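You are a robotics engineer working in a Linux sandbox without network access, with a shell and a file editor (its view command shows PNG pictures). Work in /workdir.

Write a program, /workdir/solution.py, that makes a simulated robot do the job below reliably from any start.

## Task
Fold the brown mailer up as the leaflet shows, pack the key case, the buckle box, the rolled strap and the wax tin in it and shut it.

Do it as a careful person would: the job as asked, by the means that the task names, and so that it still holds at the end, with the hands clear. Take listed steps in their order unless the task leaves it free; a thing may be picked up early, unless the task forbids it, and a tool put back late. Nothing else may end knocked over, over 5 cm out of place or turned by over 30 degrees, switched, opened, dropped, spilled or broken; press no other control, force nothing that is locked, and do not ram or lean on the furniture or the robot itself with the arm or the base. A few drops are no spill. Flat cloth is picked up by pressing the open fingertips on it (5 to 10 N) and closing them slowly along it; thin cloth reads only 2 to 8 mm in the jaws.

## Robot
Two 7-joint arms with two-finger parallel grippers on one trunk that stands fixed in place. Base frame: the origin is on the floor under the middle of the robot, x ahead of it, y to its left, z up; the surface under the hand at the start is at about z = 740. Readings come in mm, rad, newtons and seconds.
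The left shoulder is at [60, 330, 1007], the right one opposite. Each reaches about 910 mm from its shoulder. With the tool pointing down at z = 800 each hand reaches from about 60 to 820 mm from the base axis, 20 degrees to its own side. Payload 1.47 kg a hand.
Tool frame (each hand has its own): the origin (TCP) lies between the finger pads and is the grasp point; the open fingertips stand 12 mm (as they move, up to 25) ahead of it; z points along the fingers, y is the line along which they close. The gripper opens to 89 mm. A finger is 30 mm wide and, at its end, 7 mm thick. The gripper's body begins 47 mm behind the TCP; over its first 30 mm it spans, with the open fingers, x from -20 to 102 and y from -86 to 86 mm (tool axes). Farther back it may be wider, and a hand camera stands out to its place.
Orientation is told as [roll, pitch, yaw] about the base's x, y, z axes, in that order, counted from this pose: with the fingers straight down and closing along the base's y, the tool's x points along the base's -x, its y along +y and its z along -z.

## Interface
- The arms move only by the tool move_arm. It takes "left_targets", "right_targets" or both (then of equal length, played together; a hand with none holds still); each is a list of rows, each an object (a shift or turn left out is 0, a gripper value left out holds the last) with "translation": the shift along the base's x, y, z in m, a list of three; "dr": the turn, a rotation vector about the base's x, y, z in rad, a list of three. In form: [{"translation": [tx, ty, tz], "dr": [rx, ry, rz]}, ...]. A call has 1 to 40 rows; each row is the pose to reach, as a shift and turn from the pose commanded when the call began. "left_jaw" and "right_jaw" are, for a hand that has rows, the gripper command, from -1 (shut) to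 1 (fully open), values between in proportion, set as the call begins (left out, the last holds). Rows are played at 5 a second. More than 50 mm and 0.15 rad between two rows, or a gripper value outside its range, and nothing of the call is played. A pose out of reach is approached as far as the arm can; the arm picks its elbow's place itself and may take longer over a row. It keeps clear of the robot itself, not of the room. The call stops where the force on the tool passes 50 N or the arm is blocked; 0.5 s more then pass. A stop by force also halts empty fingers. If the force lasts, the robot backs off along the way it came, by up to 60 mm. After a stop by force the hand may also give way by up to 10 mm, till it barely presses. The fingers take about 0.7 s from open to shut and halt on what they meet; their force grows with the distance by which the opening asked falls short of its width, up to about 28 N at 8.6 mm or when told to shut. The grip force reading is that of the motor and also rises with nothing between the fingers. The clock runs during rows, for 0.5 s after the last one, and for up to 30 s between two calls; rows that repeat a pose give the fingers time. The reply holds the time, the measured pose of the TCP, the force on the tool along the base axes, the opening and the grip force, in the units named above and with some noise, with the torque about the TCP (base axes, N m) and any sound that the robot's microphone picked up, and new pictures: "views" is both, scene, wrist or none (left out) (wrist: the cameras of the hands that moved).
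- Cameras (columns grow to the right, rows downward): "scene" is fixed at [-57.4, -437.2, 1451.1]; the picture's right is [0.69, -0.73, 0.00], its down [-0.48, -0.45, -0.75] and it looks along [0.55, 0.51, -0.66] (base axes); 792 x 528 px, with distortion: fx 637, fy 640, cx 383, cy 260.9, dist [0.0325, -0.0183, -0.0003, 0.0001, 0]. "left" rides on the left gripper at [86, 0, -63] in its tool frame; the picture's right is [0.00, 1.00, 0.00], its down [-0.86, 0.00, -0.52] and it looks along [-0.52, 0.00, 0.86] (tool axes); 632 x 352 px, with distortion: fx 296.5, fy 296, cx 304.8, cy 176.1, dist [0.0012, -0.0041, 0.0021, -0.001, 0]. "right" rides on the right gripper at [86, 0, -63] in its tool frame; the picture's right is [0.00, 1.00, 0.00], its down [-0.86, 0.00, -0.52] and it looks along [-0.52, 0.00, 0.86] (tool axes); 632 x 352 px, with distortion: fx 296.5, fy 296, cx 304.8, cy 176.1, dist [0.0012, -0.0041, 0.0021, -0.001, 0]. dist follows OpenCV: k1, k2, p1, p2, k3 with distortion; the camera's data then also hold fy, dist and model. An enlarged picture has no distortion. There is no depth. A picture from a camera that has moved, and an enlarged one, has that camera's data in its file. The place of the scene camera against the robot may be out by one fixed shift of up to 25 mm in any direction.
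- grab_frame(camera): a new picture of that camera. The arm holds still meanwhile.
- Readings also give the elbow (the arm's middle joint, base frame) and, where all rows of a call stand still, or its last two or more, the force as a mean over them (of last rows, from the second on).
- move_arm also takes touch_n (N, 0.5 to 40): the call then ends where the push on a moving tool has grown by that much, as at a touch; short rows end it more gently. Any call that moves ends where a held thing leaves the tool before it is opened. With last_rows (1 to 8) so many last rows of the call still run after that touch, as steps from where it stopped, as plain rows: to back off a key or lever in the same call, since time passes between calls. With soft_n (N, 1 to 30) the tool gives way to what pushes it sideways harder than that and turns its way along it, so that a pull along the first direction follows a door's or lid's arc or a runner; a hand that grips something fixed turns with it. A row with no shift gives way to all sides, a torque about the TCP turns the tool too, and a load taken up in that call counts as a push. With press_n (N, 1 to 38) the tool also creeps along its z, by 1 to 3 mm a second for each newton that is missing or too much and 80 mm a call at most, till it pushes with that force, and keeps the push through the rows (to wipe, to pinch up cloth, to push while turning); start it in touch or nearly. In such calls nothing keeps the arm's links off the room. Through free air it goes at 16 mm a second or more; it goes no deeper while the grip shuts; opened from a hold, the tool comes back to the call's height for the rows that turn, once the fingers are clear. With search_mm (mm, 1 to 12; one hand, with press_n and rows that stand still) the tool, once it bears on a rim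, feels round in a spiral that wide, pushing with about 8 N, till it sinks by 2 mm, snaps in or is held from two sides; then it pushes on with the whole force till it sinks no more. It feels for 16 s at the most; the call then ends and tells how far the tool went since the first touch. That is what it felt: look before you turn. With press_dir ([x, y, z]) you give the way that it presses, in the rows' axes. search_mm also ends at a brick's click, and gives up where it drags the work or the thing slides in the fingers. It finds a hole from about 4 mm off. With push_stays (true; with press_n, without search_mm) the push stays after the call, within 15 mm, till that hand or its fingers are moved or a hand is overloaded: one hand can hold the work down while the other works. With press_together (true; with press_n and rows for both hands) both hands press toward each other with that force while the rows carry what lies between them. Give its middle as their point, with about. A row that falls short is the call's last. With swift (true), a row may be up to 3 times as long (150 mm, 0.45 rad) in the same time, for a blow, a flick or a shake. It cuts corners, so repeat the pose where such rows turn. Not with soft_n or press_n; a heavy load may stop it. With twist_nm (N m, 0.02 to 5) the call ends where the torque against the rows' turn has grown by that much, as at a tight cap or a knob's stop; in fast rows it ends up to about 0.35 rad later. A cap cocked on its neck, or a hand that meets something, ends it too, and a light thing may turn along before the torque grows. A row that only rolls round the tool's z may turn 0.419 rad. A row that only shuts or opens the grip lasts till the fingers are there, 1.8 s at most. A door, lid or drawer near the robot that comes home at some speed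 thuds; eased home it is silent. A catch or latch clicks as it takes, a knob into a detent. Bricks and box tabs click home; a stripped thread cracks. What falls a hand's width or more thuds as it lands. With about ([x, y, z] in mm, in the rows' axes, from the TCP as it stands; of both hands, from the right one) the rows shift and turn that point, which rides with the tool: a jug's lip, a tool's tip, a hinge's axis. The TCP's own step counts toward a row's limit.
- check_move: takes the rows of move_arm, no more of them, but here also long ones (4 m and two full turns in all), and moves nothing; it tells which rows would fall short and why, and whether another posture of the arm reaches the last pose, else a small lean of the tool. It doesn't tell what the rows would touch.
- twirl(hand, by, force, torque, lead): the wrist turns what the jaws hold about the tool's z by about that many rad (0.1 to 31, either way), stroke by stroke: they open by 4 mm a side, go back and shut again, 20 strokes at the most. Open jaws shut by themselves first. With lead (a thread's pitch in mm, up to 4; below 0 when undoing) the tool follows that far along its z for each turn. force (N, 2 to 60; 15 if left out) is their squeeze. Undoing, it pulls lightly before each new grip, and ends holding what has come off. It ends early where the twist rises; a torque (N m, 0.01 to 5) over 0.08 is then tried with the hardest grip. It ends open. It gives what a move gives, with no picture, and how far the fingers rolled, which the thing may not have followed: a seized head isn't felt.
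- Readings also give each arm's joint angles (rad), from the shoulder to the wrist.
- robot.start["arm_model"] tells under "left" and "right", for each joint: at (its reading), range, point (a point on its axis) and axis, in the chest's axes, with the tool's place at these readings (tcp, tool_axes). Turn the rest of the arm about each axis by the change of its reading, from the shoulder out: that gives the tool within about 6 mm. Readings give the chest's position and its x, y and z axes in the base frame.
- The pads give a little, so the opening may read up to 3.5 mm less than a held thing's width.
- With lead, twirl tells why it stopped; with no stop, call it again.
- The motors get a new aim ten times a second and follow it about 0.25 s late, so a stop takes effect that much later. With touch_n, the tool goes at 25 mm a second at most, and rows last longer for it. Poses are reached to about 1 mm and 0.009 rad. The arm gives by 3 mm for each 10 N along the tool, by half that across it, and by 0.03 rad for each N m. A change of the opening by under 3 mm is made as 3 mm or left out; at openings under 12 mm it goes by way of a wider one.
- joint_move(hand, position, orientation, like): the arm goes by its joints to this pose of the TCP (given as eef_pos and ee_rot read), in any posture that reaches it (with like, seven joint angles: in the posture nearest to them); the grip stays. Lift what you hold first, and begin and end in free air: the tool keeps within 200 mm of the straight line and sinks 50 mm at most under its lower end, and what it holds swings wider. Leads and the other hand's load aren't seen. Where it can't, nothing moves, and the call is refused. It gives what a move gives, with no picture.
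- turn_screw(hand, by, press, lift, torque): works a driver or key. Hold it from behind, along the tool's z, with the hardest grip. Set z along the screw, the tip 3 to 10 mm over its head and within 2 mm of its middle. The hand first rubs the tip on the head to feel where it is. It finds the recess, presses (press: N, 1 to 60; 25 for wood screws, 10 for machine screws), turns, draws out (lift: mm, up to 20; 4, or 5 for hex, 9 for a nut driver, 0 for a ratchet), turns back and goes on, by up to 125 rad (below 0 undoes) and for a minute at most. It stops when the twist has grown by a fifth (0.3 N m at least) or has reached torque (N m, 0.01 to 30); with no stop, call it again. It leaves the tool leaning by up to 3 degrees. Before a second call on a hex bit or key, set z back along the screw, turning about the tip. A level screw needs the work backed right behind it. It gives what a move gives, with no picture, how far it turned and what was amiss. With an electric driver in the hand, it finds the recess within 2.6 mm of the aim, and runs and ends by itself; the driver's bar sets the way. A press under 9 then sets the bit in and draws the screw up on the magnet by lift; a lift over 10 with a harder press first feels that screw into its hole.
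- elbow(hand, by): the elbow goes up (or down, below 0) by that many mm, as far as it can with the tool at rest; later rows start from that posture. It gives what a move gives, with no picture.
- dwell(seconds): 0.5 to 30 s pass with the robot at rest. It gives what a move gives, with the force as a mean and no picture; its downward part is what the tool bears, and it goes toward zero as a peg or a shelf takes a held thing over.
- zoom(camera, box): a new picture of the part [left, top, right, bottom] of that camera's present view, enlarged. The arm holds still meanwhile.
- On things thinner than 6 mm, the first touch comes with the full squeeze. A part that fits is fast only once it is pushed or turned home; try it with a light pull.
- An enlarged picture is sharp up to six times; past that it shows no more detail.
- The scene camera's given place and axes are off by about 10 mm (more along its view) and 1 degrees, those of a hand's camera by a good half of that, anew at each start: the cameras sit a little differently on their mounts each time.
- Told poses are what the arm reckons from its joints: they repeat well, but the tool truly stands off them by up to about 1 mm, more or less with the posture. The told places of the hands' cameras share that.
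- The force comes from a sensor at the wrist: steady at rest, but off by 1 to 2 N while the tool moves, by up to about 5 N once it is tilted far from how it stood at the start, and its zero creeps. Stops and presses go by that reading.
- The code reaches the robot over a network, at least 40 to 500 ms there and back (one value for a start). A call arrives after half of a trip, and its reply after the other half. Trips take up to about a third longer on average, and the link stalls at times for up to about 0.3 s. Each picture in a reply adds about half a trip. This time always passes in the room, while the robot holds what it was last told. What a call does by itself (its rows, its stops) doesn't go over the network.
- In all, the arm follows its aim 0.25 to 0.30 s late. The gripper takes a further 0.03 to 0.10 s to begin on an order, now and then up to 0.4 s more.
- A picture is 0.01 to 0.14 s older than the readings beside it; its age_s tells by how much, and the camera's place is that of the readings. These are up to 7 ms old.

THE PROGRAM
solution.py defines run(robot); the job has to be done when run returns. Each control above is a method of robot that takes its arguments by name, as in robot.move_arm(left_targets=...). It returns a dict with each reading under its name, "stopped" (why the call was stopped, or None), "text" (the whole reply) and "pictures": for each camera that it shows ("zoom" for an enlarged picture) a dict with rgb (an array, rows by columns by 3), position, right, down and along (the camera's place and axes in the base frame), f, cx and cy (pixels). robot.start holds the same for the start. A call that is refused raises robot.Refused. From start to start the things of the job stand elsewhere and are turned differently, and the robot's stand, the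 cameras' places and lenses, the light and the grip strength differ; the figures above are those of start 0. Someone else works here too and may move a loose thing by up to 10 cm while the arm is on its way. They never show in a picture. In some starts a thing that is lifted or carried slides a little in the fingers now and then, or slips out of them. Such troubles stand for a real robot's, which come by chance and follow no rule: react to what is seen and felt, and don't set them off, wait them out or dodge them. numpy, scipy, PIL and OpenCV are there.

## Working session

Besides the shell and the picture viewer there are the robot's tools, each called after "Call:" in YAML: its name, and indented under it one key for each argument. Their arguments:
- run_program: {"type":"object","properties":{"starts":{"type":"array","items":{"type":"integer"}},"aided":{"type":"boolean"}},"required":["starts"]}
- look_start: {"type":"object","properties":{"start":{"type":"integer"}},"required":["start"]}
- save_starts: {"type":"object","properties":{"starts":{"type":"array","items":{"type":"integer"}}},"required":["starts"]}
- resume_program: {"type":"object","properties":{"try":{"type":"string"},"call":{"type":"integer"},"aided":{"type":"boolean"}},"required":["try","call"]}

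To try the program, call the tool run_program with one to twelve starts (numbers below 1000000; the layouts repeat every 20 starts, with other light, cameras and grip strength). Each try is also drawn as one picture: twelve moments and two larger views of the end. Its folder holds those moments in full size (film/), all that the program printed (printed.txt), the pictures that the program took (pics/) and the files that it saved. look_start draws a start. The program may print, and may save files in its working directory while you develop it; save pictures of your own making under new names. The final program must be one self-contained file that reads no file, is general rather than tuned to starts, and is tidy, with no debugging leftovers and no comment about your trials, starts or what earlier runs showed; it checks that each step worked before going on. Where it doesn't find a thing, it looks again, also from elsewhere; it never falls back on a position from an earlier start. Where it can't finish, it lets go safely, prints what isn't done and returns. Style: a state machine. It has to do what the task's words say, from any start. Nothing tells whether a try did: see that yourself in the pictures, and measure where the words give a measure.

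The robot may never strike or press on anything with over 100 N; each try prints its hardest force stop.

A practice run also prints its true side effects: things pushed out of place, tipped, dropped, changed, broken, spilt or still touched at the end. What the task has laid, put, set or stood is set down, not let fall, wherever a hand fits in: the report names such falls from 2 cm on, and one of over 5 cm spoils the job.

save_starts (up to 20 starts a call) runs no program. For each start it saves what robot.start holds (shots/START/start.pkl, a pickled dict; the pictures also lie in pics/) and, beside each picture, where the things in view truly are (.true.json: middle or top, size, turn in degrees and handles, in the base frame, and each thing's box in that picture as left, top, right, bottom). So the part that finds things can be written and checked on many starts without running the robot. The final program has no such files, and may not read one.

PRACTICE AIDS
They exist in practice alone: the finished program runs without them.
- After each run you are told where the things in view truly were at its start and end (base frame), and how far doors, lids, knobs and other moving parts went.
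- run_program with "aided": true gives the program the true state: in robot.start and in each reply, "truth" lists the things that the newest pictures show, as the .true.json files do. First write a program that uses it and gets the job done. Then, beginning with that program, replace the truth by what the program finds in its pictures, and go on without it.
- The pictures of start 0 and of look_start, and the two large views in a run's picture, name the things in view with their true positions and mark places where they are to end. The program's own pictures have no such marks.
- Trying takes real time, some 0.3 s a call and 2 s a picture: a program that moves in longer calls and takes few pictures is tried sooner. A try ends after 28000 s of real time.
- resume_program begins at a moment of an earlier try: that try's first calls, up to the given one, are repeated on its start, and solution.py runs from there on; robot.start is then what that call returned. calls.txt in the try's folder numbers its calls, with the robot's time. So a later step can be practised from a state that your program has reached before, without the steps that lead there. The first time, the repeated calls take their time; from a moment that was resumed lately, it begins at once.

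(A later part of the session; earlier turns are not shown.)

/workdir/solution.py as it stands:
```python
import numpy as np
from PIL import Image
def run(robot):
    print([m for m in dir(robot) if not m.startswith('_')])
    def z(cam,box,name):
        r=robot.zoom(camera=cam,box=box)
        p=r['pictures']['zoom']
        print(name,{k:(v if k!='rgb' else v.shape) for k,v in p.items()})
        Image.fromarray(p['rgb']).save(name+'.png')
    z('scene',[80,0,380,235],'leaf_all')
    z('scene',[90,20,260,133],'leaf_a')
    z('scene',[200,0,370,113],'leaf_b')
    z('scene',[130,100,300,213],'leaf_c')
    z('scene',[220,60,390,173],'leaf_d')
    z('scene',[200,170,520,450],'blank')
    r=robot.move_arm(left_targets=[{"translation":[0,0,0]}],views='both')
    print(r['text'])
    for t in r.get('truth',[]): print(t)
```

```bash
cd /workdir; ls -R runs; head -c 3000 runs/002_start2/printed.txt; cat runs/002_start2/calls.txt
```

```text
runs:
002_start2

runs/002_start2:
blank.png
calls.txt
film
film.png
leaf_a.png
leaf_all.png
leaf_b.png
leaf_c.png
leaf_d.png
pics
printed.txt
solution.py

runs/002_start2/film:
00_0s.png
01_0s.png
02_0s.png
03_5s.png
04_5s.png
05_5s.png
06_5s.png
07_5s.png
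08_5s.png
09_6s.png
10_6s.png
11_6s.png

runs/002_start2/pics:
000_left.json
000_left.png
000_right.json
000_right.png
000_scene.json
000_scene.png
001_zoom.json
001_zoom.png
002_zoom.json
002_zoom.png
003_zoom.json
003_zoom.png
004_zoom.json
004_zoom.png
005_zoom.json
005_zoom.png
006_zoom.json
006_zoom.png
007_left.json
007_left.png
007_scene.json
007_scene.png
['Refused', 'start']
leaf_all {'position': array([ 169.3,  567.4, 1496.7]), 'right': array([-0.8156, -0.5787,  0.    ]), 'down': array([-0.4578,  0.6453, -0.6116]), 'along': array([ 0.3539, -0.4988, -0.7912]), 'f': 1259.9, 'cx': 738.0, 'cy': 581.1, 'age_s': 0.058, 'rgb': (524, 792, 3)}
leaf_a {'position': array([ 169.3,  567.4, 1496.7]), 'right': array([-0.8156, -0.5787,  0.    ]), 'down': array([-0.4578,  0.6453, -0.6116]), 'along': array([ 0.3539, -0.4988, -0.7912]), 'f': 2617.2, 'cx': 1361.7, 'cy': 1114.2, 'age_s': 0.084, 'rgb': (524, 792, 3)}
leaf_b {'position': array([ 169.3,  567.4, 1496.7]), 'right': array([-0.8156, -0.5787,  0.    ]), 'down': array([-0.4578,  0.6453, -0.6116]), 'along': array([ 0.3539, -0.4988, -0.7912]), 'f': 2619.3, 'cx': 852.7, 'cy': 1208.9, 'age_s': 0.054, 'rgb': (524, 792, 3)}
leaf_c {'position': array([ 169.3,  567.4, 1496.7]), 'right': array([-0.8156, -0.5787,  0.    ]), 'down': array([-0.4578,  0.6453, -0.6116]), 'along': array([ 0.3539, -0.4988, -0.7912]), 'f': 2609.5, 'cx': 1175.8, 'cy': 744.8, 'age_s': 0.1, 'rgb': (524, 792, 3)}
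leaf_d {'position': array([ 169.3,  567.4, 1496.7]), 'right': array([-0.8156, -0.5787,  0.    ]), 'down': array([-0.4578,  0.6453, -0.6116]), 'along': array([ 0.3539, -0.4988, -0.7912]), 'f': 2613.0, 'cx': 759.1, 'cy': 930.7, 'age_s': 0.06, 'rgb': (524, 792, 3)}
blank {'position': array([ 169.3,  567.4, 1496.7]), 'right': array([-0.8156, -0.5787,  0.    ]), 'down': array([-0.4578,  0.6453, -0.6116]), 'along': array([ 0.3539, -0.4988, -0.7912]), 'f': 1053.6, 'cx': 438.9, 'cy': 170.2, 'age_s': 0.099, 'rgb': (524, 792, 3)}
t: 5.2
left_eef_pos: [385.5, 70.2, 1062.4]
left_ee_rot: [0.0, 0.0, 0.0]
left_force: [-0.1, 0.1, -0.1]
left_mean force: [-0.06, 0.01, -0.01]
left_moment: [-0.01, -0.02, -0.01]
left_gripper_width: 88.9
left_finger_force: 0.0
left_joint angles: [0.812, -0.215, -0.122, 1.993, -0.028, 1.363, -2.443]
left_elbow: [57.0, 342.9, 1303.9]
right_eef_pos: [386.0, -256.3, 1082.8]
right_ee_rot: [-0.002, -0.004, 0.0]
right_force: [0.1, 0.1, 0.1]
right_mean force: [0.01, 0.0, 0.01]
right_moment: [-0.01, 0.01, 0.0]
right_gripper_width: 88.9
right_finger_force: 0.0
right_joint angles: [1.304, -0.745, -0.719, 2.142, -0.468, 1.602, -2.426]
right_elbow: [48.0, -503.0, 1249.0]
left joints allow a turn about the tool's z of: [0.698, -5.585]
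chest position: [-0.1, -0.0, 1007.0]
chest axes: [[1.0, 0.0, 0.0], [0.0, 1.0, 0.0], [0.0, 0.0, 1.0]]
{'name': 'brown mailer', 'centre': [426.0, 134.0, 741.0], 'size': [206.0, 128.0, 3.0], 'yaw': -71.0, 'tilt': 0, 'foot_top_z': [740.0, 743.0]}
{'name': 'key case', 'centre': [360.0, -353.0, 758.0], 'size': [75.0, 50.0, 19.0], 'yaw': 126.0, 'tilt': 0, 'foot_top_z': [749.0, 768.0]}
{'name': 'brown mailer inside', 'top': [430.0, 136.0, 743.0], 'size': [162.0, 101.0], 'yaw': -71.0}
{'name': 'buckle box', 'centre': [435.0, -300.0, 759.0], 'size': [60.0, 40.0, 20.0], 'yaw': 126.0, 'tilt': 0, 'foot_top_z': [749.0, 769.0]}
{'name': 'rolled strap', 'centre': [378.0, -21 0.2 s zoom
2 0.9 s zoom
3 1.6 s zoom
4 2.3 s zoom
5 3.0 s zoom
6 3.7 s zoom
7 5.2 s move_arm
```

View /workdir/runs/002_start2/leaf_all.png

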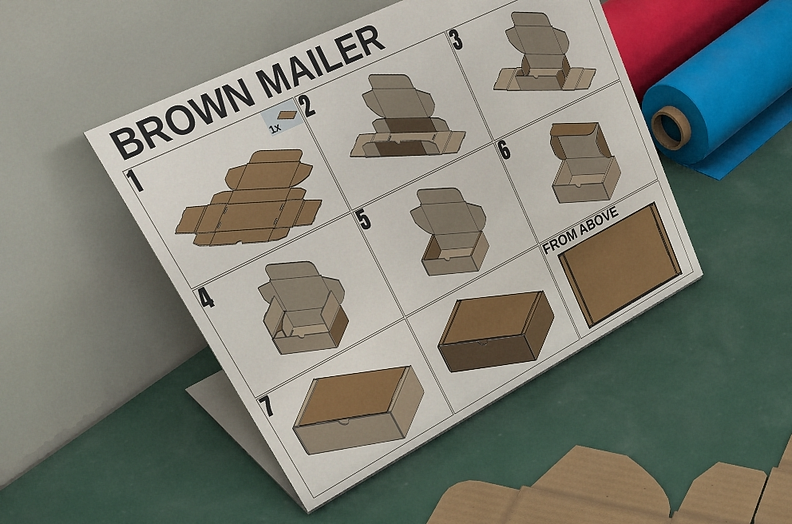

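```bash
cd /workdir/runs/002_start2; python3 -c "
from PIL import Image
W=Image.new('RGB',(792*2,524*2))
for i,n in enumerate('abcd'): W.paste(Image.open(f'leaf_{n}.png'),((i%2)*792,(i//2)*524))
W.save('/workdir/pics/leaf.png')"
```

```text
(no output)
```

View /workdir/pics/leaf.png

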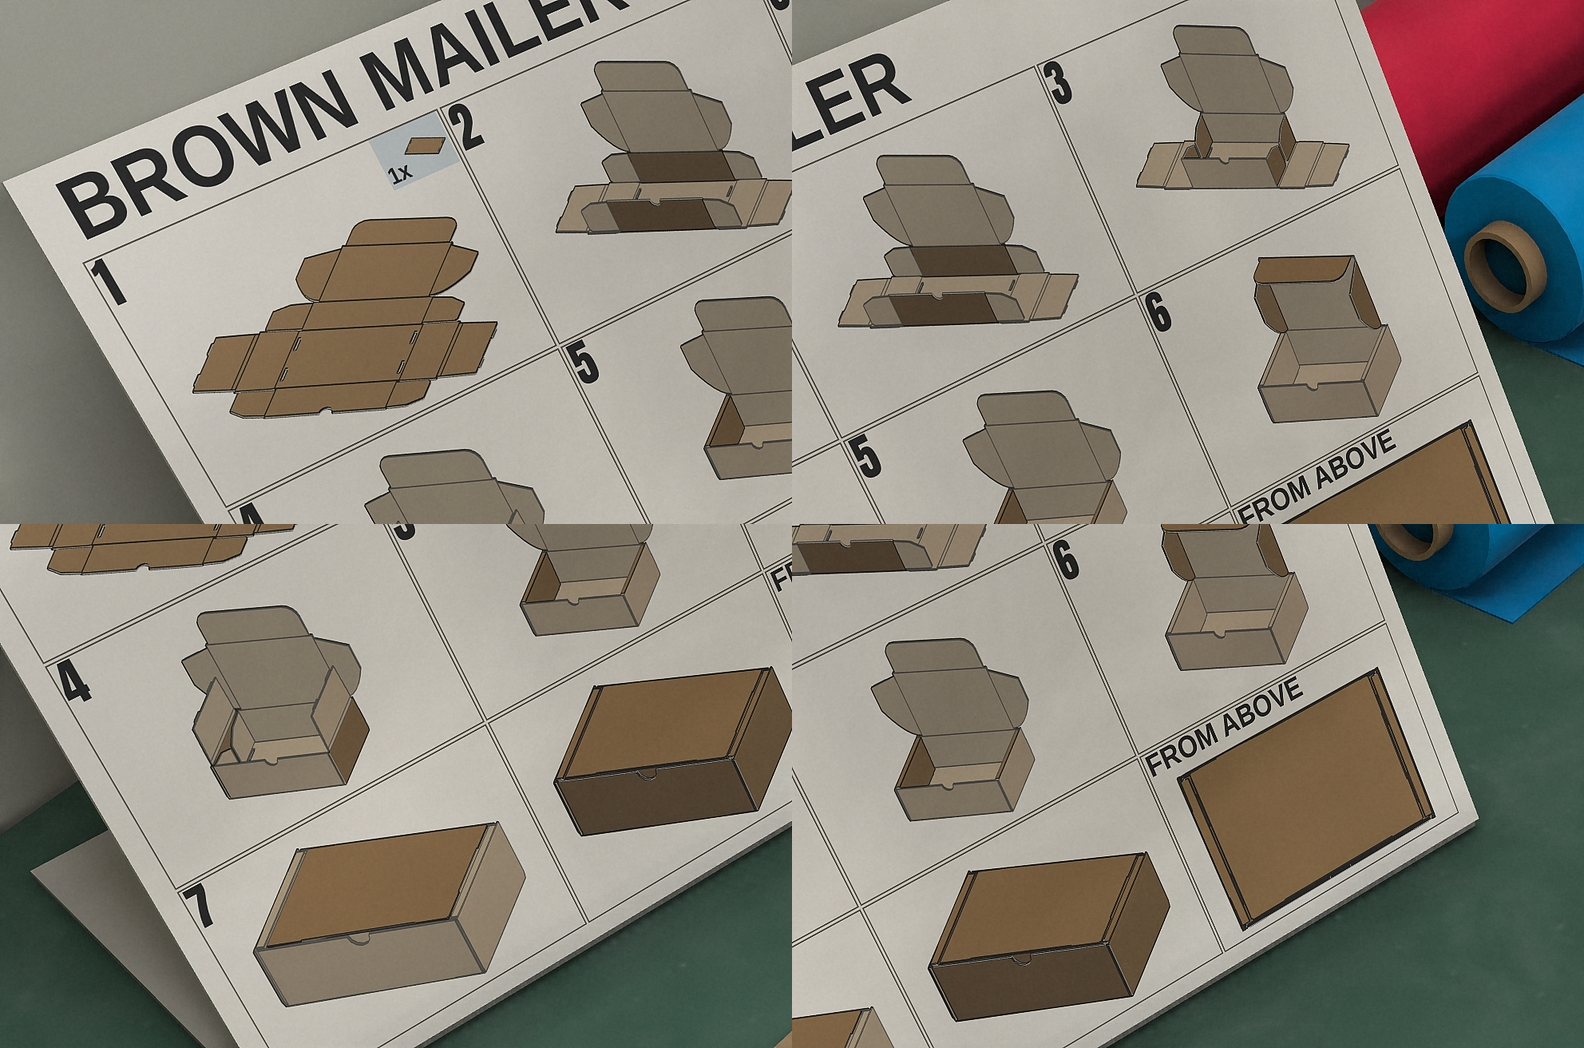

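View /workdir/runs/002_start2/blank.png

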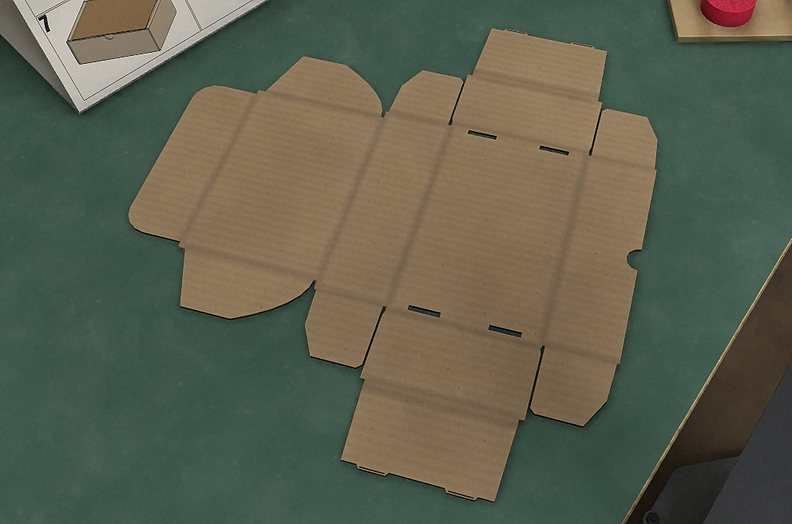

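View /workdir/pics/m1.png

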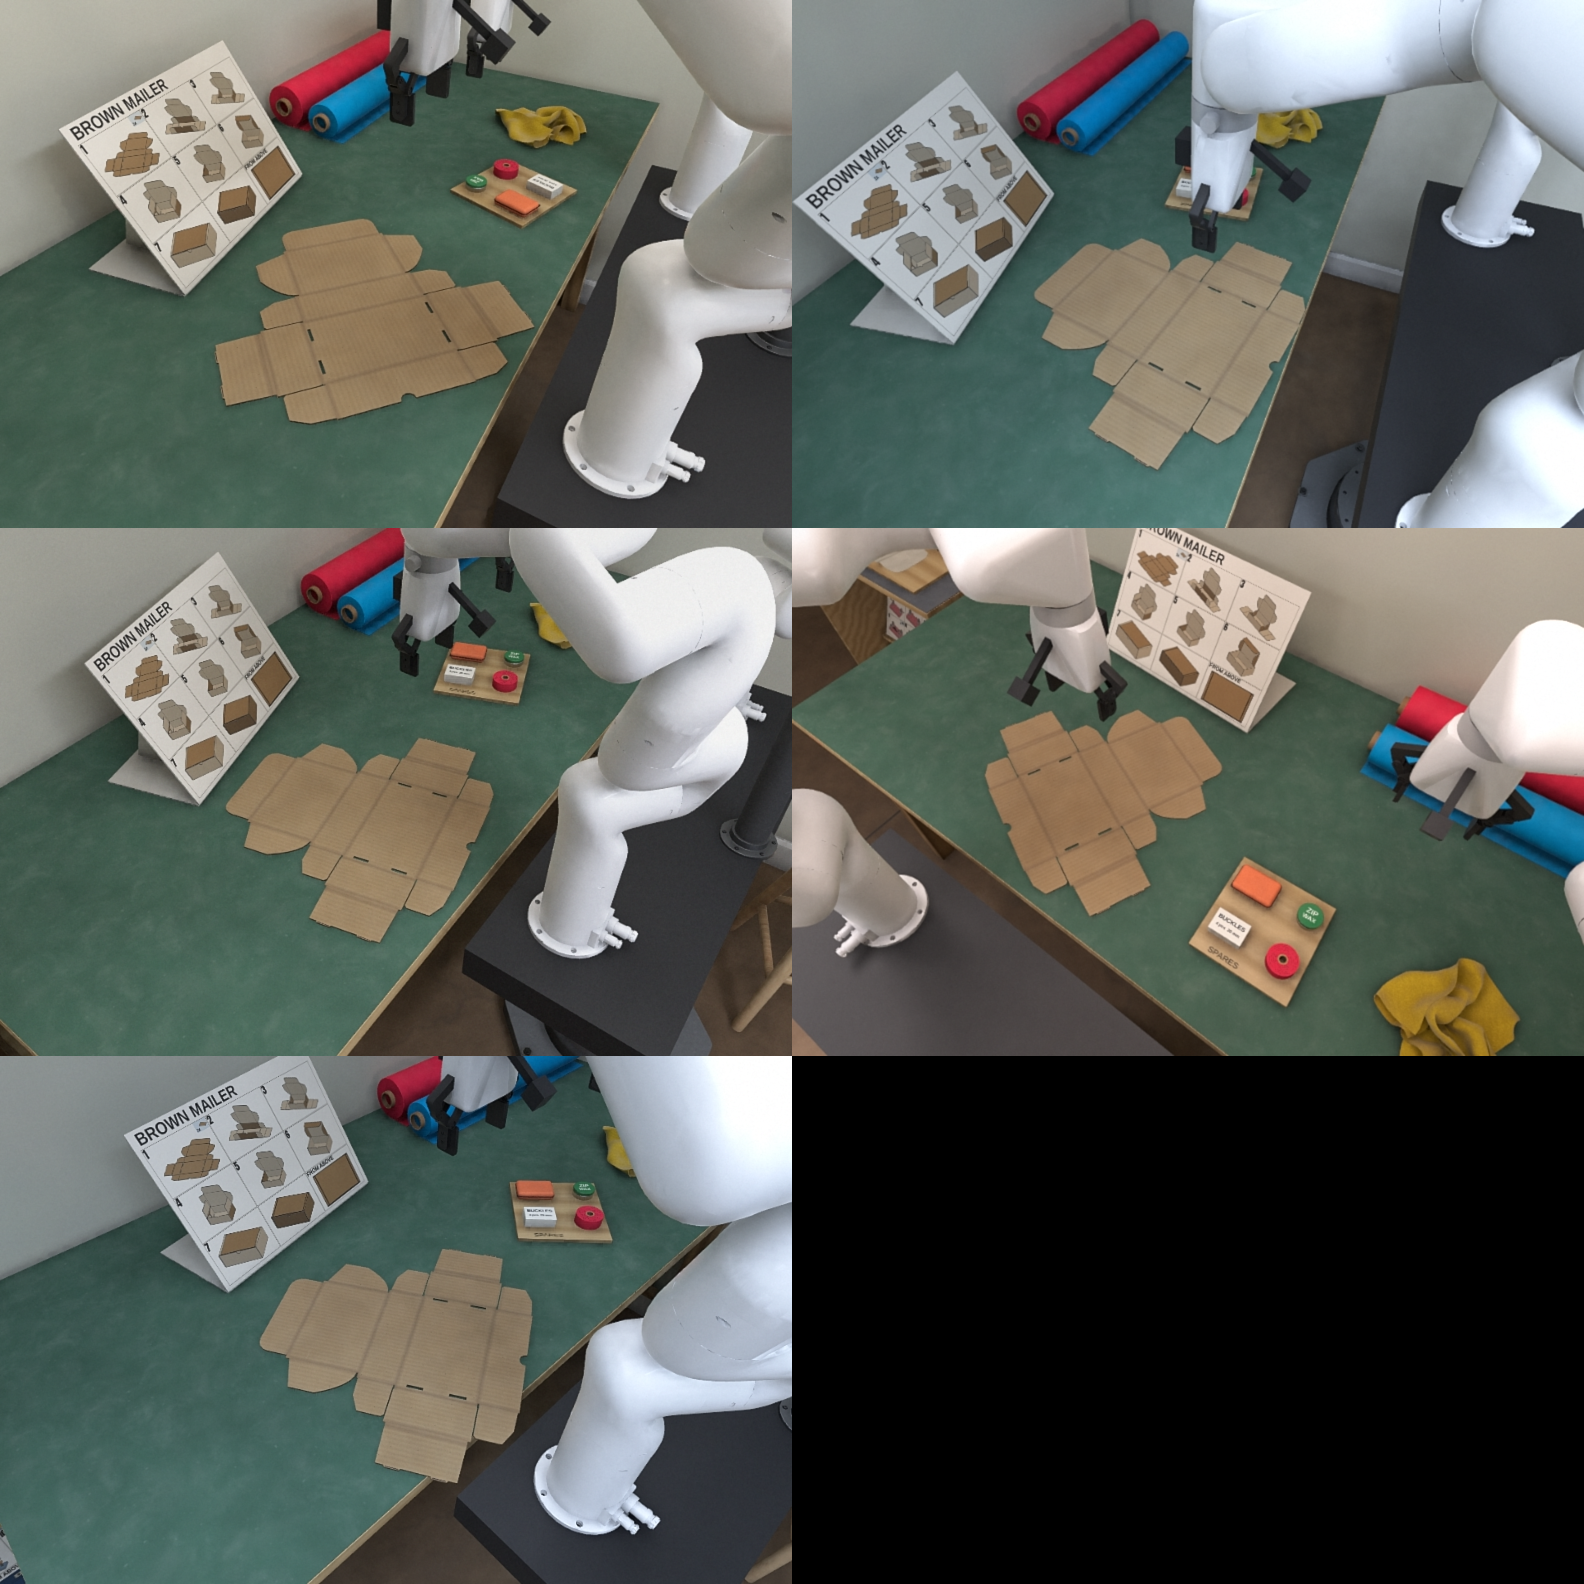

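View /workdir/pics/m2.png

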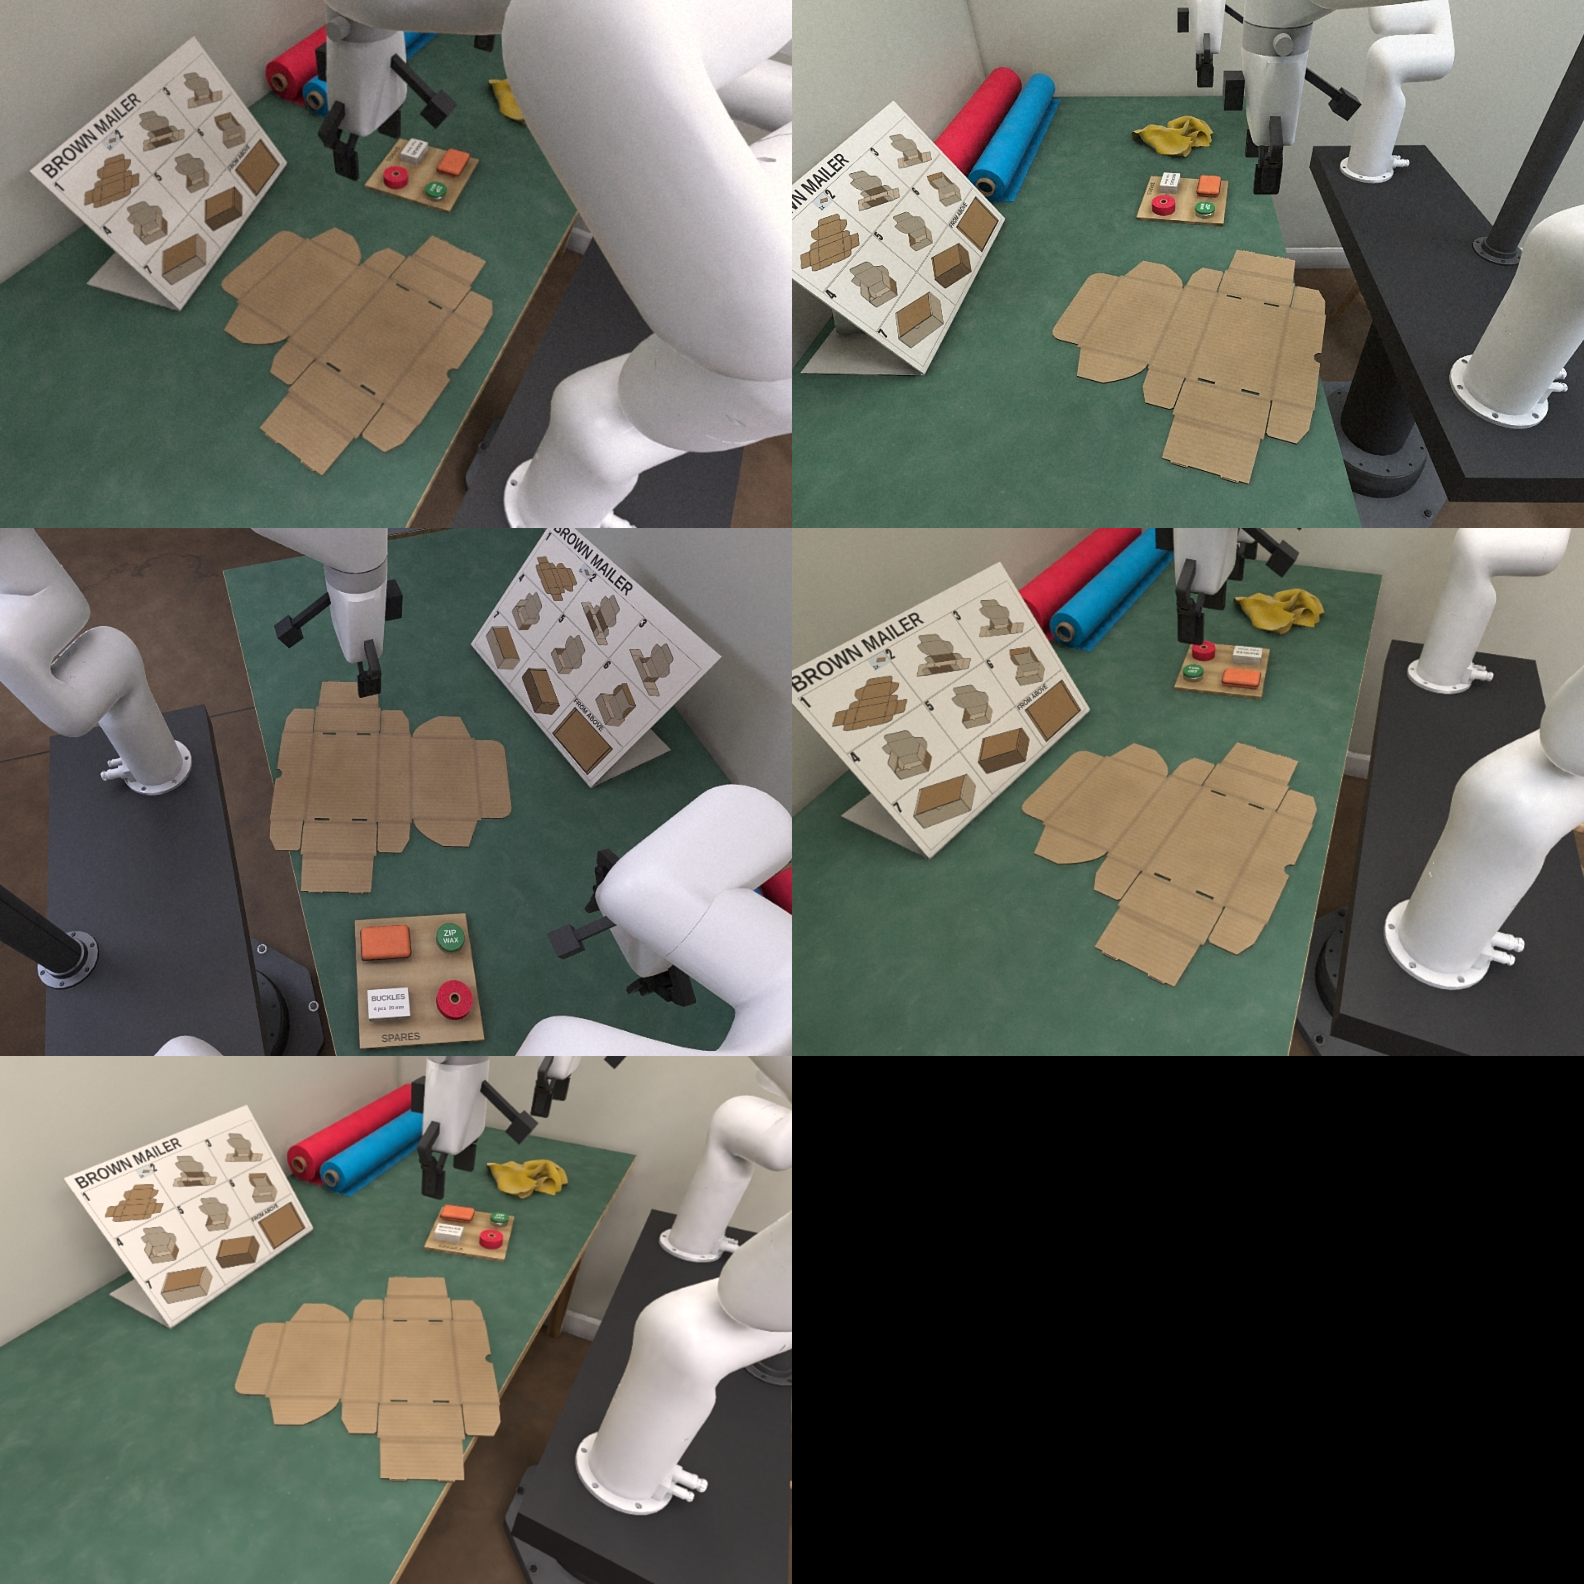

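View /workdir/pics/m3.png

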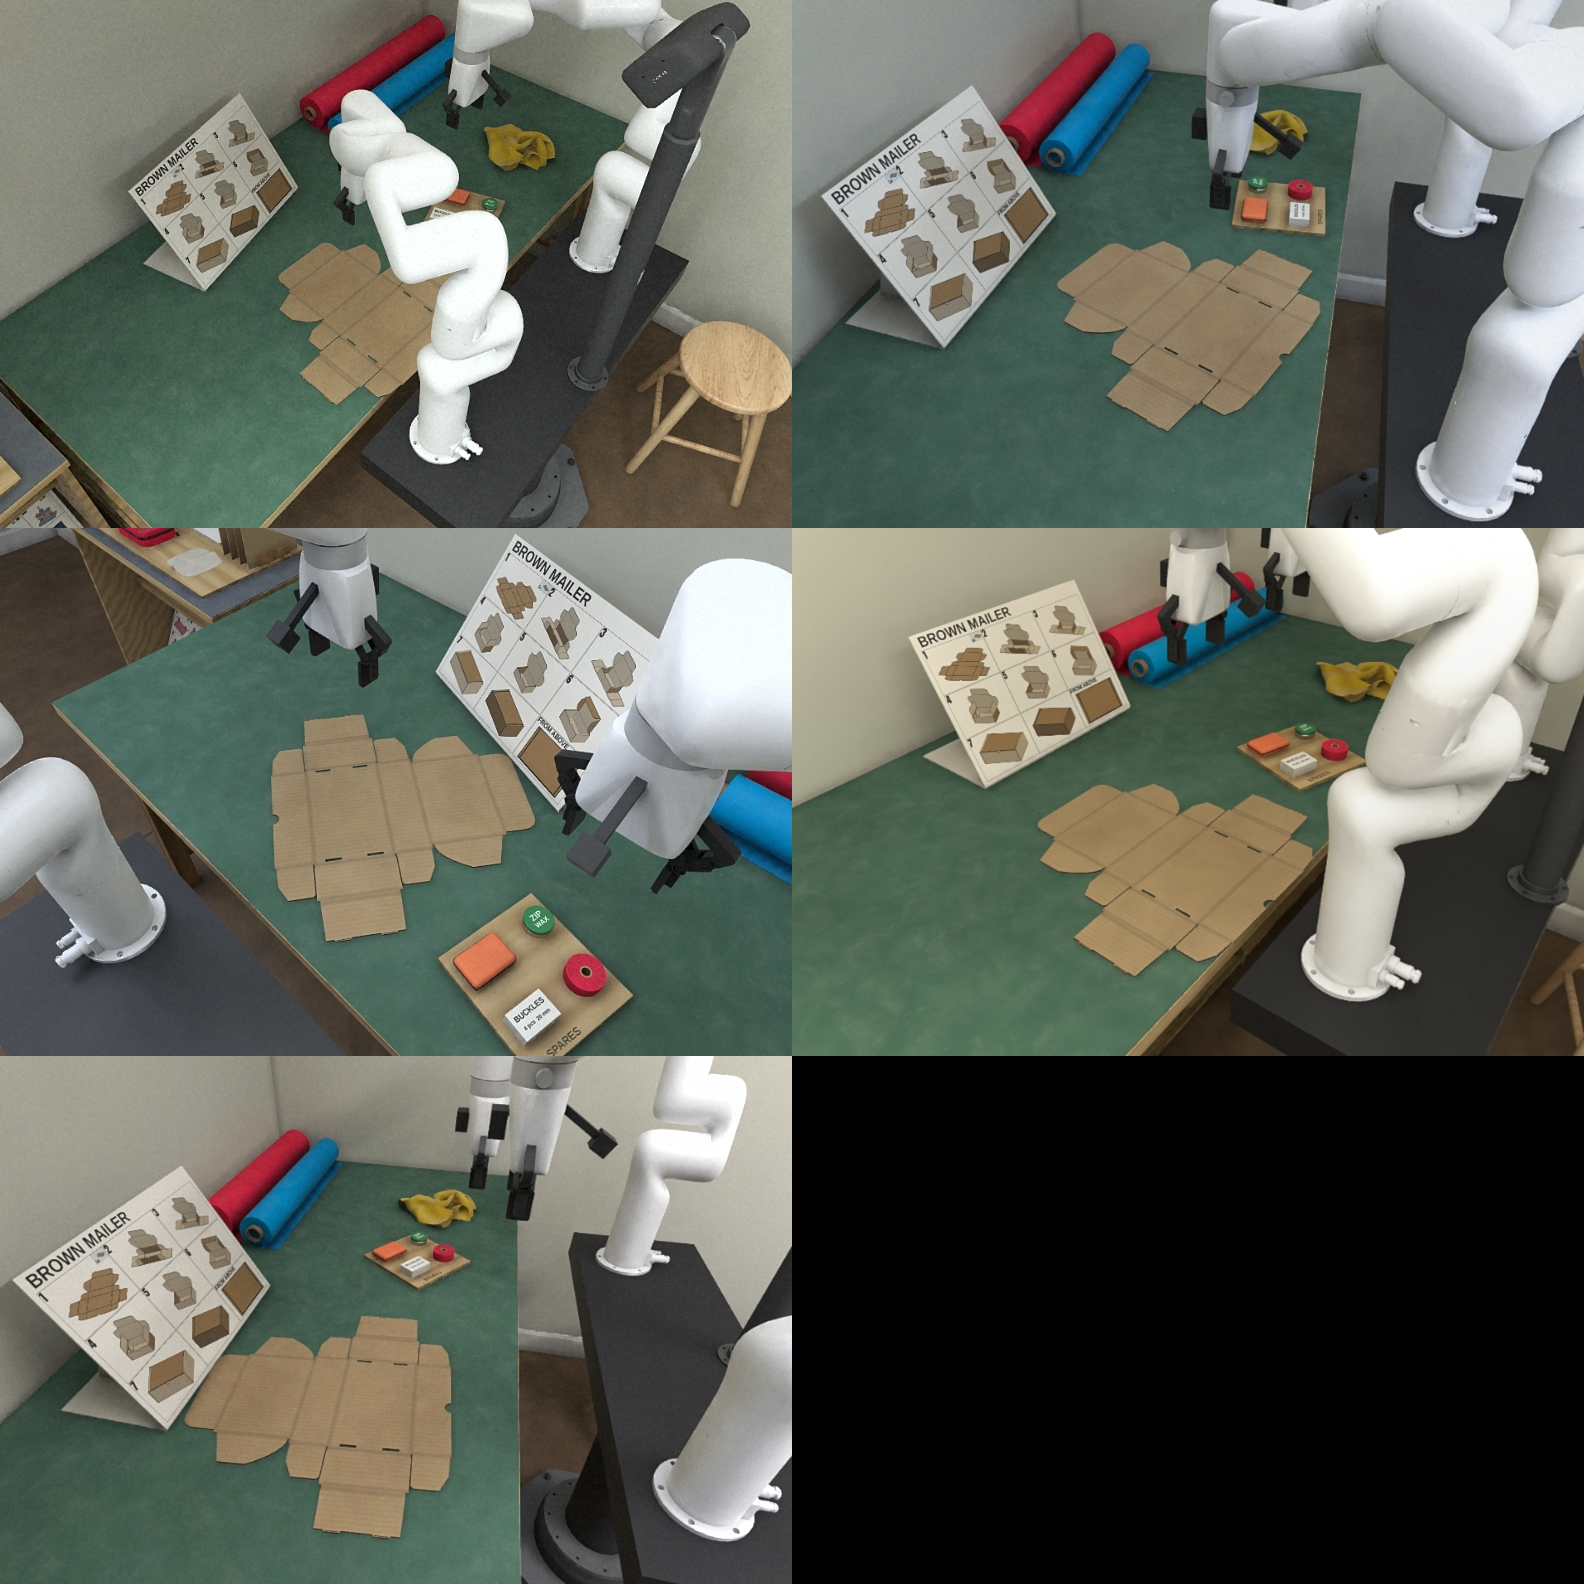

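```bash
mkdir -p /workdir/dev; cd /workdir; cat > dev/lib0.py <<'E'
import numpy as np, cv2, pickle
from scipy.spatial.transform import Rotation as Rot, Slerp
from PIL import Image
np.set_printoptions(precision=1, suppress=True, linewidth=200)
R0=np.diag([-1.,1,-1])
def rx(a): return Rot.from_euler('x',a,degrees=True).as_matrix()
def ry(a): return Rot.from_euler('y',a,degrees=True).as_matrix()
def rz(a): return Rot.from_euler('z',a,degrees=True).as_matrix()
def V(*a): return np.array(a,float)
def rot_of(e): return Rot.from_euler('xyz',e).as_matrix()@R0
class Bot:
    def __init__(s,robot):
        s.r=robot; s.last=robot.start; s.n=0
        s.cmd={h:(np.array(robot.start[h+'_eef_pos'],float),rot_of(robot.start[h+'_ee_rot'])) for h in('left','right')}
    def meas(s,h): return np.array(s.last[h+'_eef_pos'],float),rot_of(s.last[h+'_ee_rot'])
    def sync(s,h): s.cmd[h]=s.meas(h)
    def play(s,paths,jaws={},**kw):
        n=len(next(iter(paths.values())))
        for i in range(0,n,40):
            a=dict(kw)
            if i+40<n: a.pop('views',None)
            for h,P in paths.items():
                p0,Q0=s.cmd[h]
                a[h+'_targets']=[{'translation':((p-p0)/1000).tolist(),'dr':Rot.from_matrix(Q@Q0.T).as_rotvec().tolist()} for p,Q in P[i:i+40]]
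                if h in jaws: a[h+'_jaw']=float(np.clip(jaws[h]/89*2-1,-1,1))
            s.last=s.r.move_arm(**a); s.n+=1
            if s.last['stopped']:
                print('STOP',s.n,s.last['stopped'])
                for h in paths: s.sync(h)
                break
            for h,P in paths.items(): s.cmd[h]=P[i:i+40][-1]
        return s.last
    def go(s,step=40,rstep=0.13,jaws={},hold=0,**kw):
        """left=/right= : list of (p,R) waypoints (same count)"""
        W={h:kw.pop(h) for h in('left','right') if h in kw}
        W={h:([w] if isinstance(w,tuple) else w) for h,w in W.items()}
        cur={h:s.cmd[h] for h in W}; paths={h:[] for h in W}
        for k in range(len(next(iter(W.values())))):
            n=1
            tg={h:(np.array(W[h][k][0],float) if W[h][k][0] is not None else cur[h][0], W[h][k][1] if W[h][k][1] is not None else cur[h][1]) for h in W}
            for h in W:
                n=max(n,int(np.ceil(np.linalg.norm(tg[h][0]-cur[h][0])/step-1e-6)),int(np.ceil(Rot.from_matrix(tg[h][1]@cur[h][1].T).magnitude()/rstep-1e-6)))
            for h in W:
                rv=Rot.from_matrix(tg[h][1]@cur[h][1].T).as_rotvec()
                for i in range(1,n+1):
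                    paths[h].append((cur[h][0]+(tg[h][0]-cur[h][0])*i/n,Rot.from_rotvec(rv*i/n).as_matrix()@cur[h][1]))
            cur=tg
        for h in W: paths[h]+=[paths[h][-1]]*hold
        return s.play(paths,jaws,**kw)
    def zoom(s,cam,box,name):
        p=s.r.zoom(camera=cam,box=[int(b) for b in box])['pictures']['zoom']; s.n+=1
        Image.fromarray(p['rgb']).save(name+'.png'); pickle.dump(p,open(name+'.pkl','wb')); return p
    def grab(s,cam,name=None):
        r=s.r.grab_frame(camera=cam); s.n+=1; s.lastpic=r
        p=r['pictures'][cam]
        if name: Image.fromarray(p['rgb']).save(name+'.png'); pickle.dump(p,open(name+'.pkl','wb'))
        return p
def project(p,P):
    d=np.asarray(P,float)-p['position']; z=d@p['along']; x=d@p['right']/z; y=d@p['down']/z
    if 'dist' in p:
        k1,k2,p1,p2,k3=p['dist']; r2=x*x+y*y; g=1+k1*r2+k2*r2**2+k3*r2**3
        x,y=x*g+2*p1*x*y+p2*(r2+2*x*x), y*g+p1*(r2+2*y*y)+2*p2*x*y
    return np.stack([p['f']*x+p['cx'],p.get('fy',p['f'])*y+p['cy']],-1)
def truth(r): return {t['name'].replace('brown mailer ',''):t for t in r.get('truth',[])}
E
cat > dev/t1.py <<'E'
def run(robot):
    b=Bot(robot); T=truth(robot.start)
    c=np.array(T['brown mailer']['centre']); psi=T['brown mailer']['yaw']+90
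    M=rz(psi)
    Rl=M@ry(31.2)@R0
    for k,(X,Y,h) in enumerate([(80,0,420),(0,0,250),(0,-140,200),(0,140,200),(200,0,220)]):
        cam=c+M@V(X,Y,h)
        r=b.go(left=(cam-Rl@V(86,0,-63),Rl),hold=2)
        print(b.meas('left'))
        b.grab('left',f'top{k}')
        if k==0:
            for i,x in enumerate((90,290)):
                for j,y in enumerate((0,110,220)):
                    b.zoom('left',[x,y,x+237,y+132],f'z{i}{j}')
    print(truth(b.lastpic).keys())
    for t in b.lastpic['truth']: print(t)
    # look at the right gripper from the left camera
    Rs=rx(-60)@rz(90)@R0
E
cat > dev/mk.sh <<'E'
#!/bin/bash
cd /workdir; cat "$@" > solution.py
E
chmod +x dev/mk.sh; dev/mk.sh dev/lib0.py dev/t1.py
```

```text
(no output)
```

Call:
run_program:
  starts: [4]
  aided: true

```text
start 4: the program ran to its end; ended at 14 s after 16 calls; force stops 0; side effects: none; picture: runs/003_start4/film.png
truly, at the start (base frame, mm): brown mailer middle [400.0, 254.0, 741.0], turned -88.0 degrees; key case middle [279.0, -162.0, 758.0], turned 13.0 degrees; brown mailer inside top [404.0, 254.0, 743.0], turned -88.0 degrees; buckle box middle [298.0, -252.0, 759.0], turned 13.0 degrees; rolled strap middle [392.0, -230.0, 759.0], turned 13.0 degrees; wax tin middle [377.0, -139.0, 758.0], turned 13.0 degrees; brown mailer back wall middle [496.0, 257.0, 741.0], turned to -0.0 degrees (shut 90.0, open 0.0); brown mailer right back ear middle [499.0, 129.0, 741.0], turned to 0.0 degrees (shut 90.0, open 0.0); brown mailer lid middle [590.0, 260.0, 741.0], turned to 0.0 degrees (shut 90.0, open 0.0); brown mailer right outer wall middle [405.0, 119.0, 741.0], turned to 0.0 degrees (shut 90.0, open 0.0); brown mailer right lid wing middle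 [595.0, 145.0, 741.0], turned to 0.0 degrees (shut 90.0, open 0.0); brown mailer left back ear middle [490.0, 386.0, 741.0], turned to 0.0 degrees (shut 90.0, open 0.0); spares board middle [333.0, -203.0, 744.0], turned 13.0 degrees; brown mailer right wall top middle [406.0, 84.0, 741.0], turned to 0.0 degrees (shut 90.0, open 0.0); brown mailer front wall middle [305.0, 251.0, 741.0], turned to 0.0 degrees (shut 90.0, open 0.0); brown mailer left outer wall middle [396.0, 389.0, 741.0], turned to 0.0 degrees (shut 90.0, open 0.0)
truly, at the end (base frame, mm): brown mailer middle [400.0, 254.0, 741.0], turned -88.0 degrees; key case middle [279.0, -162.0, 758.0], turned 13.0 degrees; brown mailer inside top [404.0, 254.0, 743.0], turned -88.0 degrees; buckle box middle [298.0, -252.0, 759.0], turned 13.0 degrees; rolled strap middle [392.0, -230.0, 759.0], turned 13.0 degrees; wax tin middle [377.0, -139.0, 758.0], turned 13.0 degrees; brown mailer lid middle [590.0, 260.0, 741.0], turned to 0.0 degrees (shut 90.0, open 0.0); brown mailer tuck flap middle [680.0, 263.0, 741.0], turned to -0.0 degrees (shut 90.0, open 0.0); brown mailer left lid wing middle [587.0, 376.0, 741.0], turned to 0.0 degrees (shut 90.0, open 0.0); brown mailer right lid wing middle [595.0, 145.0, 741.0], turned to 0.0 degrees (shut 90.0, open 0.0); brown mailer back wall middle [496.0, 257.0, 741.0], turned to -0.0 degrees (shut 90.0, open 0.0); mailer leaflet middle [833.0, 285.0, 873.0], turned -73.0 degrees; brown mailer left back ear middle [490.0, 386.0, 741.0], turned to 0.0 degrees (shut 90.0, open 0.0); brown mailer right back ear middle [499.0, 129.0, 741.0], turned to 0.0 degrees (shut 90.0, open 0.0); spares board middle [333.0, -203.0, 744.0], turned 13.0 degrees; brown mailer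 left outer wall middle [396.0, 389.0, 741.0], turned to 0.0 degrees (shut 90.0, open 0.0)
truly, parts that move: brown mailer back wall turns from 90 (shut) to 0 (open) degrees: -0 at the start, -0 to -0 on the way, -0 at the end; brown mailer right back ear turns from 90 (shut) to 0 (open) degrees: 0 at the start, 0 to 0 on the way, 0 at the end; brown mailer lid turns from 90 (shut) to 0 (open) degrees: 0 at the start, 0 to 0 on the way, 0 at the end; brown mailer right outer wall turns from 90 (shut) to 0 (open) degrees: 0 at the start, 0 to 0 on the way, 0 at the end; brown mailer right lid wing turns from 90 (shut) to 0 (open) degrees: 0 at the start, 0 to 0 on the way, 0 at the end; brown mailer left back ear turns from 90 (shut) to 0 (open) degrees: 0 at the start, 0 to 0 on the way, 0 at the end; brown mailer right wall top turns from 90 (shut) to 0 (open) degrees: 0 at the start, 0 to 0 on the way, 0 at the end; brown mailer front wall turns from 90 (shut) to 0 (open) degrees: 0 at the start, 0 to 0 on the way, 0 at the end
, 'foot_top_z': [749.0, 768.0]}
{'name': 'brown mailer inside', 'top': [404.0, 254.0, 743.0], 'size': [162.0, 101.0], 'yaw': -88.0}
{'name': 'buckle box', 'centre': [298.0, -252.0, 759.0], 'size': [60.0, 40.0, 20.0], 'yaw': 13.0, 'tilt': 0, 'foot_top_z': [749.0, 769.0]}
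{'name': 'rolled strap', 'centre': [392.0, -230.0, 759.0], 'size': [52.0, 52.0, 20.0], 'yaw': 13.0, 'tilt': 0, 'foot_top_z': [749.0, 769.0]}
{'name': 'wax tin', 'centre': [377.0, -139.0, 758.0], 'size': [44.0, 44.0, 18.0], 'yaw': 13.0, 'tilt': 0, 'foot_top_z': [749.0, 767.0]}
{'name': 'brown mailer lid', 'centre': [590.0, 260.0, 741.0], 'moves': 'turns', 'axis': [0.03, -1.0, 0.0], 'pivot': [527.0, 258.0, 741.0], 'now': 0.0, 'shut_open': [90.0, 0.0]}
{'name': 'brown mailer tuck flap', 'centre': [680.0, 263.0, 741.0], 'handles': [[700.0, 264.0, 741.0]], 'moves': 'turns', 'axis': [0.03, -1.0, 0.0], 'pivot': [652.0, 262.0, 741.0], 'now': -0.0, 'shut_open': [90.0, 0.0]}
{'name': 'brown mailer left lid wing', 'centre': [587.0, 376.0, 741.0], 'handles': [[600.0, 399.0, 741.0]], 'moves': 'turns', 'axis': [1.0, 0.03, 0.0], 'pivot': [585.0, 352.0, 741.0], 'now': 0.0, 'shut_open': [90.0, 0.0]}
{'name': 'brown mailer right lid wing', 'centre': [595.0, 145.0, 741.0], 'handles': [[609.0, 123.0, 741.0]], 'moves': 'turns', 'axis': [-1.0, -0.03, 0.0], 'pivot': [591.0, 168.0, 741.0], 'now': 0.0, 'shut_open': [90.0, 0.0]}
{'name': 'brown mailer back wall', 'centre': [496.0, 257.0, 741.0], 'moves': 'turns', 'axis': [0.03, -1.0, 0.0], 'pivot': [464.0, 256.0, 741.0], 'now': -0.0, 'shut_open': [90.0, 0.0]}
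{'name': 'mailer leaflet', 'centre': [833.0, 285.0, 873.0], 'size': [420.0, 193.0, 265.0], 'yaw': -73.0, 'tilt': 0, 'foot_top_z': [740.0, 1005.0]}
{'name': 'brown mailer left back ear', 'centre': [490.0, 386.0, 741.0], 'handles': [[486.0, 409.0, 741.0]], 'moves': 'turns', 'axis': [1.0, 0.03, 0.0], 'pivot': [493.0, 357.0, 741.0], 'now': 0.0, 'shut_open': [90.0, 0.0]}
{'name': 'brown mailer right back ear', 'centre': [499.0, 129.0, 741.0], 'handles': [[496.0, 105.0, 741.0]], 'moves': 'turns', 'axis': [-1.0, -0.03, 0.0], 'pivot': [500.0, 157.0, 741.0], 'now': 0.0, 'shut_open': [90.0, 0.0]}
{'name': 'spares board', 'centre': [333.0, -203.0, 744.0], 'size': [180.0, 190.0, 9.0], 'yaw': 13.0, 'tilt': 0, 'foot_top_z': [740.0, 749.0]}
{'name': 'brown mailer left outer wall', 'centre': [396.0, 389.0, 741.0], 'moves': 'turns', 'axis': [1.0, 0.03, 0.0], 'pivot': [397.0, 357.0, 741.0], 'now': 0.0, 'shut_open': [90.0, 0.0]}
```

```bash
cd /workdir; cat > dev/ortho.py <<'E'
import sys; sys.path.insert(0,'/workdir/dev')
from lib0 import *
import glob
def ortho(p,c,psi,z,X,Y,s):
    # image: rows = -X (lid at top), cols = -Y
    xs=np.arange(X[1],X[0],-1/s); ys=np.arange(Y[1],Y[0],-1/s)
    G=np.stack(np.meshgrid(xs,ys,indexing='ij'),-1)
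    P=np.concatenate([G,np.zeros(G.shape[:2]+(1,))],-1)@rz(psi).T+V(c[0],c[1],z)
    uv=project(p,P).astype(np.float32)
    return cv2.remap(p['rgb'],uv[...,0],uv[...,1],cv2.INTER_CUBIC)
def grid(im,X,Y,s,st=20):
    im=im.copy()
    for x in range(int(np.ceil(X[0]/st))*st,X[1],st):
        r=int((X[1]-x)*s); ov=im.copy(); cv2.line(ov,(0,r),(im.shape[1],r),(255,255,255),1); im=cv2.addWeighted(im,.8,ov,.2,0); cv2.putText(im,str(x),(2,r),0,.4,(255,255,0),1)
    for y in range(int(np.ceil(Y[0]/st))*st,Y[1],st):
        r=int((Y[1]-y)*s); ov=im.copy(); cv2.line(ov,(r,0),(r,im.shape[0]),(255,255,255),1); im=cv2.addWeighted(im,.8,ov,.2,0); cv2.putText(im,str(y),(r-10,12),0,.4,(255,255,0),1)
    return im
if __name__=='__main__':
    X=(-150,330);Y=(-260,260);s=3
    acc=0;w=0
    for f in sorted(glob.glob('runs/003_start4/z??.pkl')):
        p=pickle.load(open(f,'rb')); im=ortho(p,(400,254),2,743,X,Y,s).astype(float); m=cv2.erode((im.sum(2)>0).astype(np.uint8),np.ones((7,7)))[...,None]
        acc=acc+im*m; w=w+m
    im=(acc/np.maximum(w,1)).astype(np.uint8)
    Image.fromarray(grid(im,X,Y,s)).save('pics/ortho.png')
E
python3 dev/ortho.py
```

```text
(no output)
```

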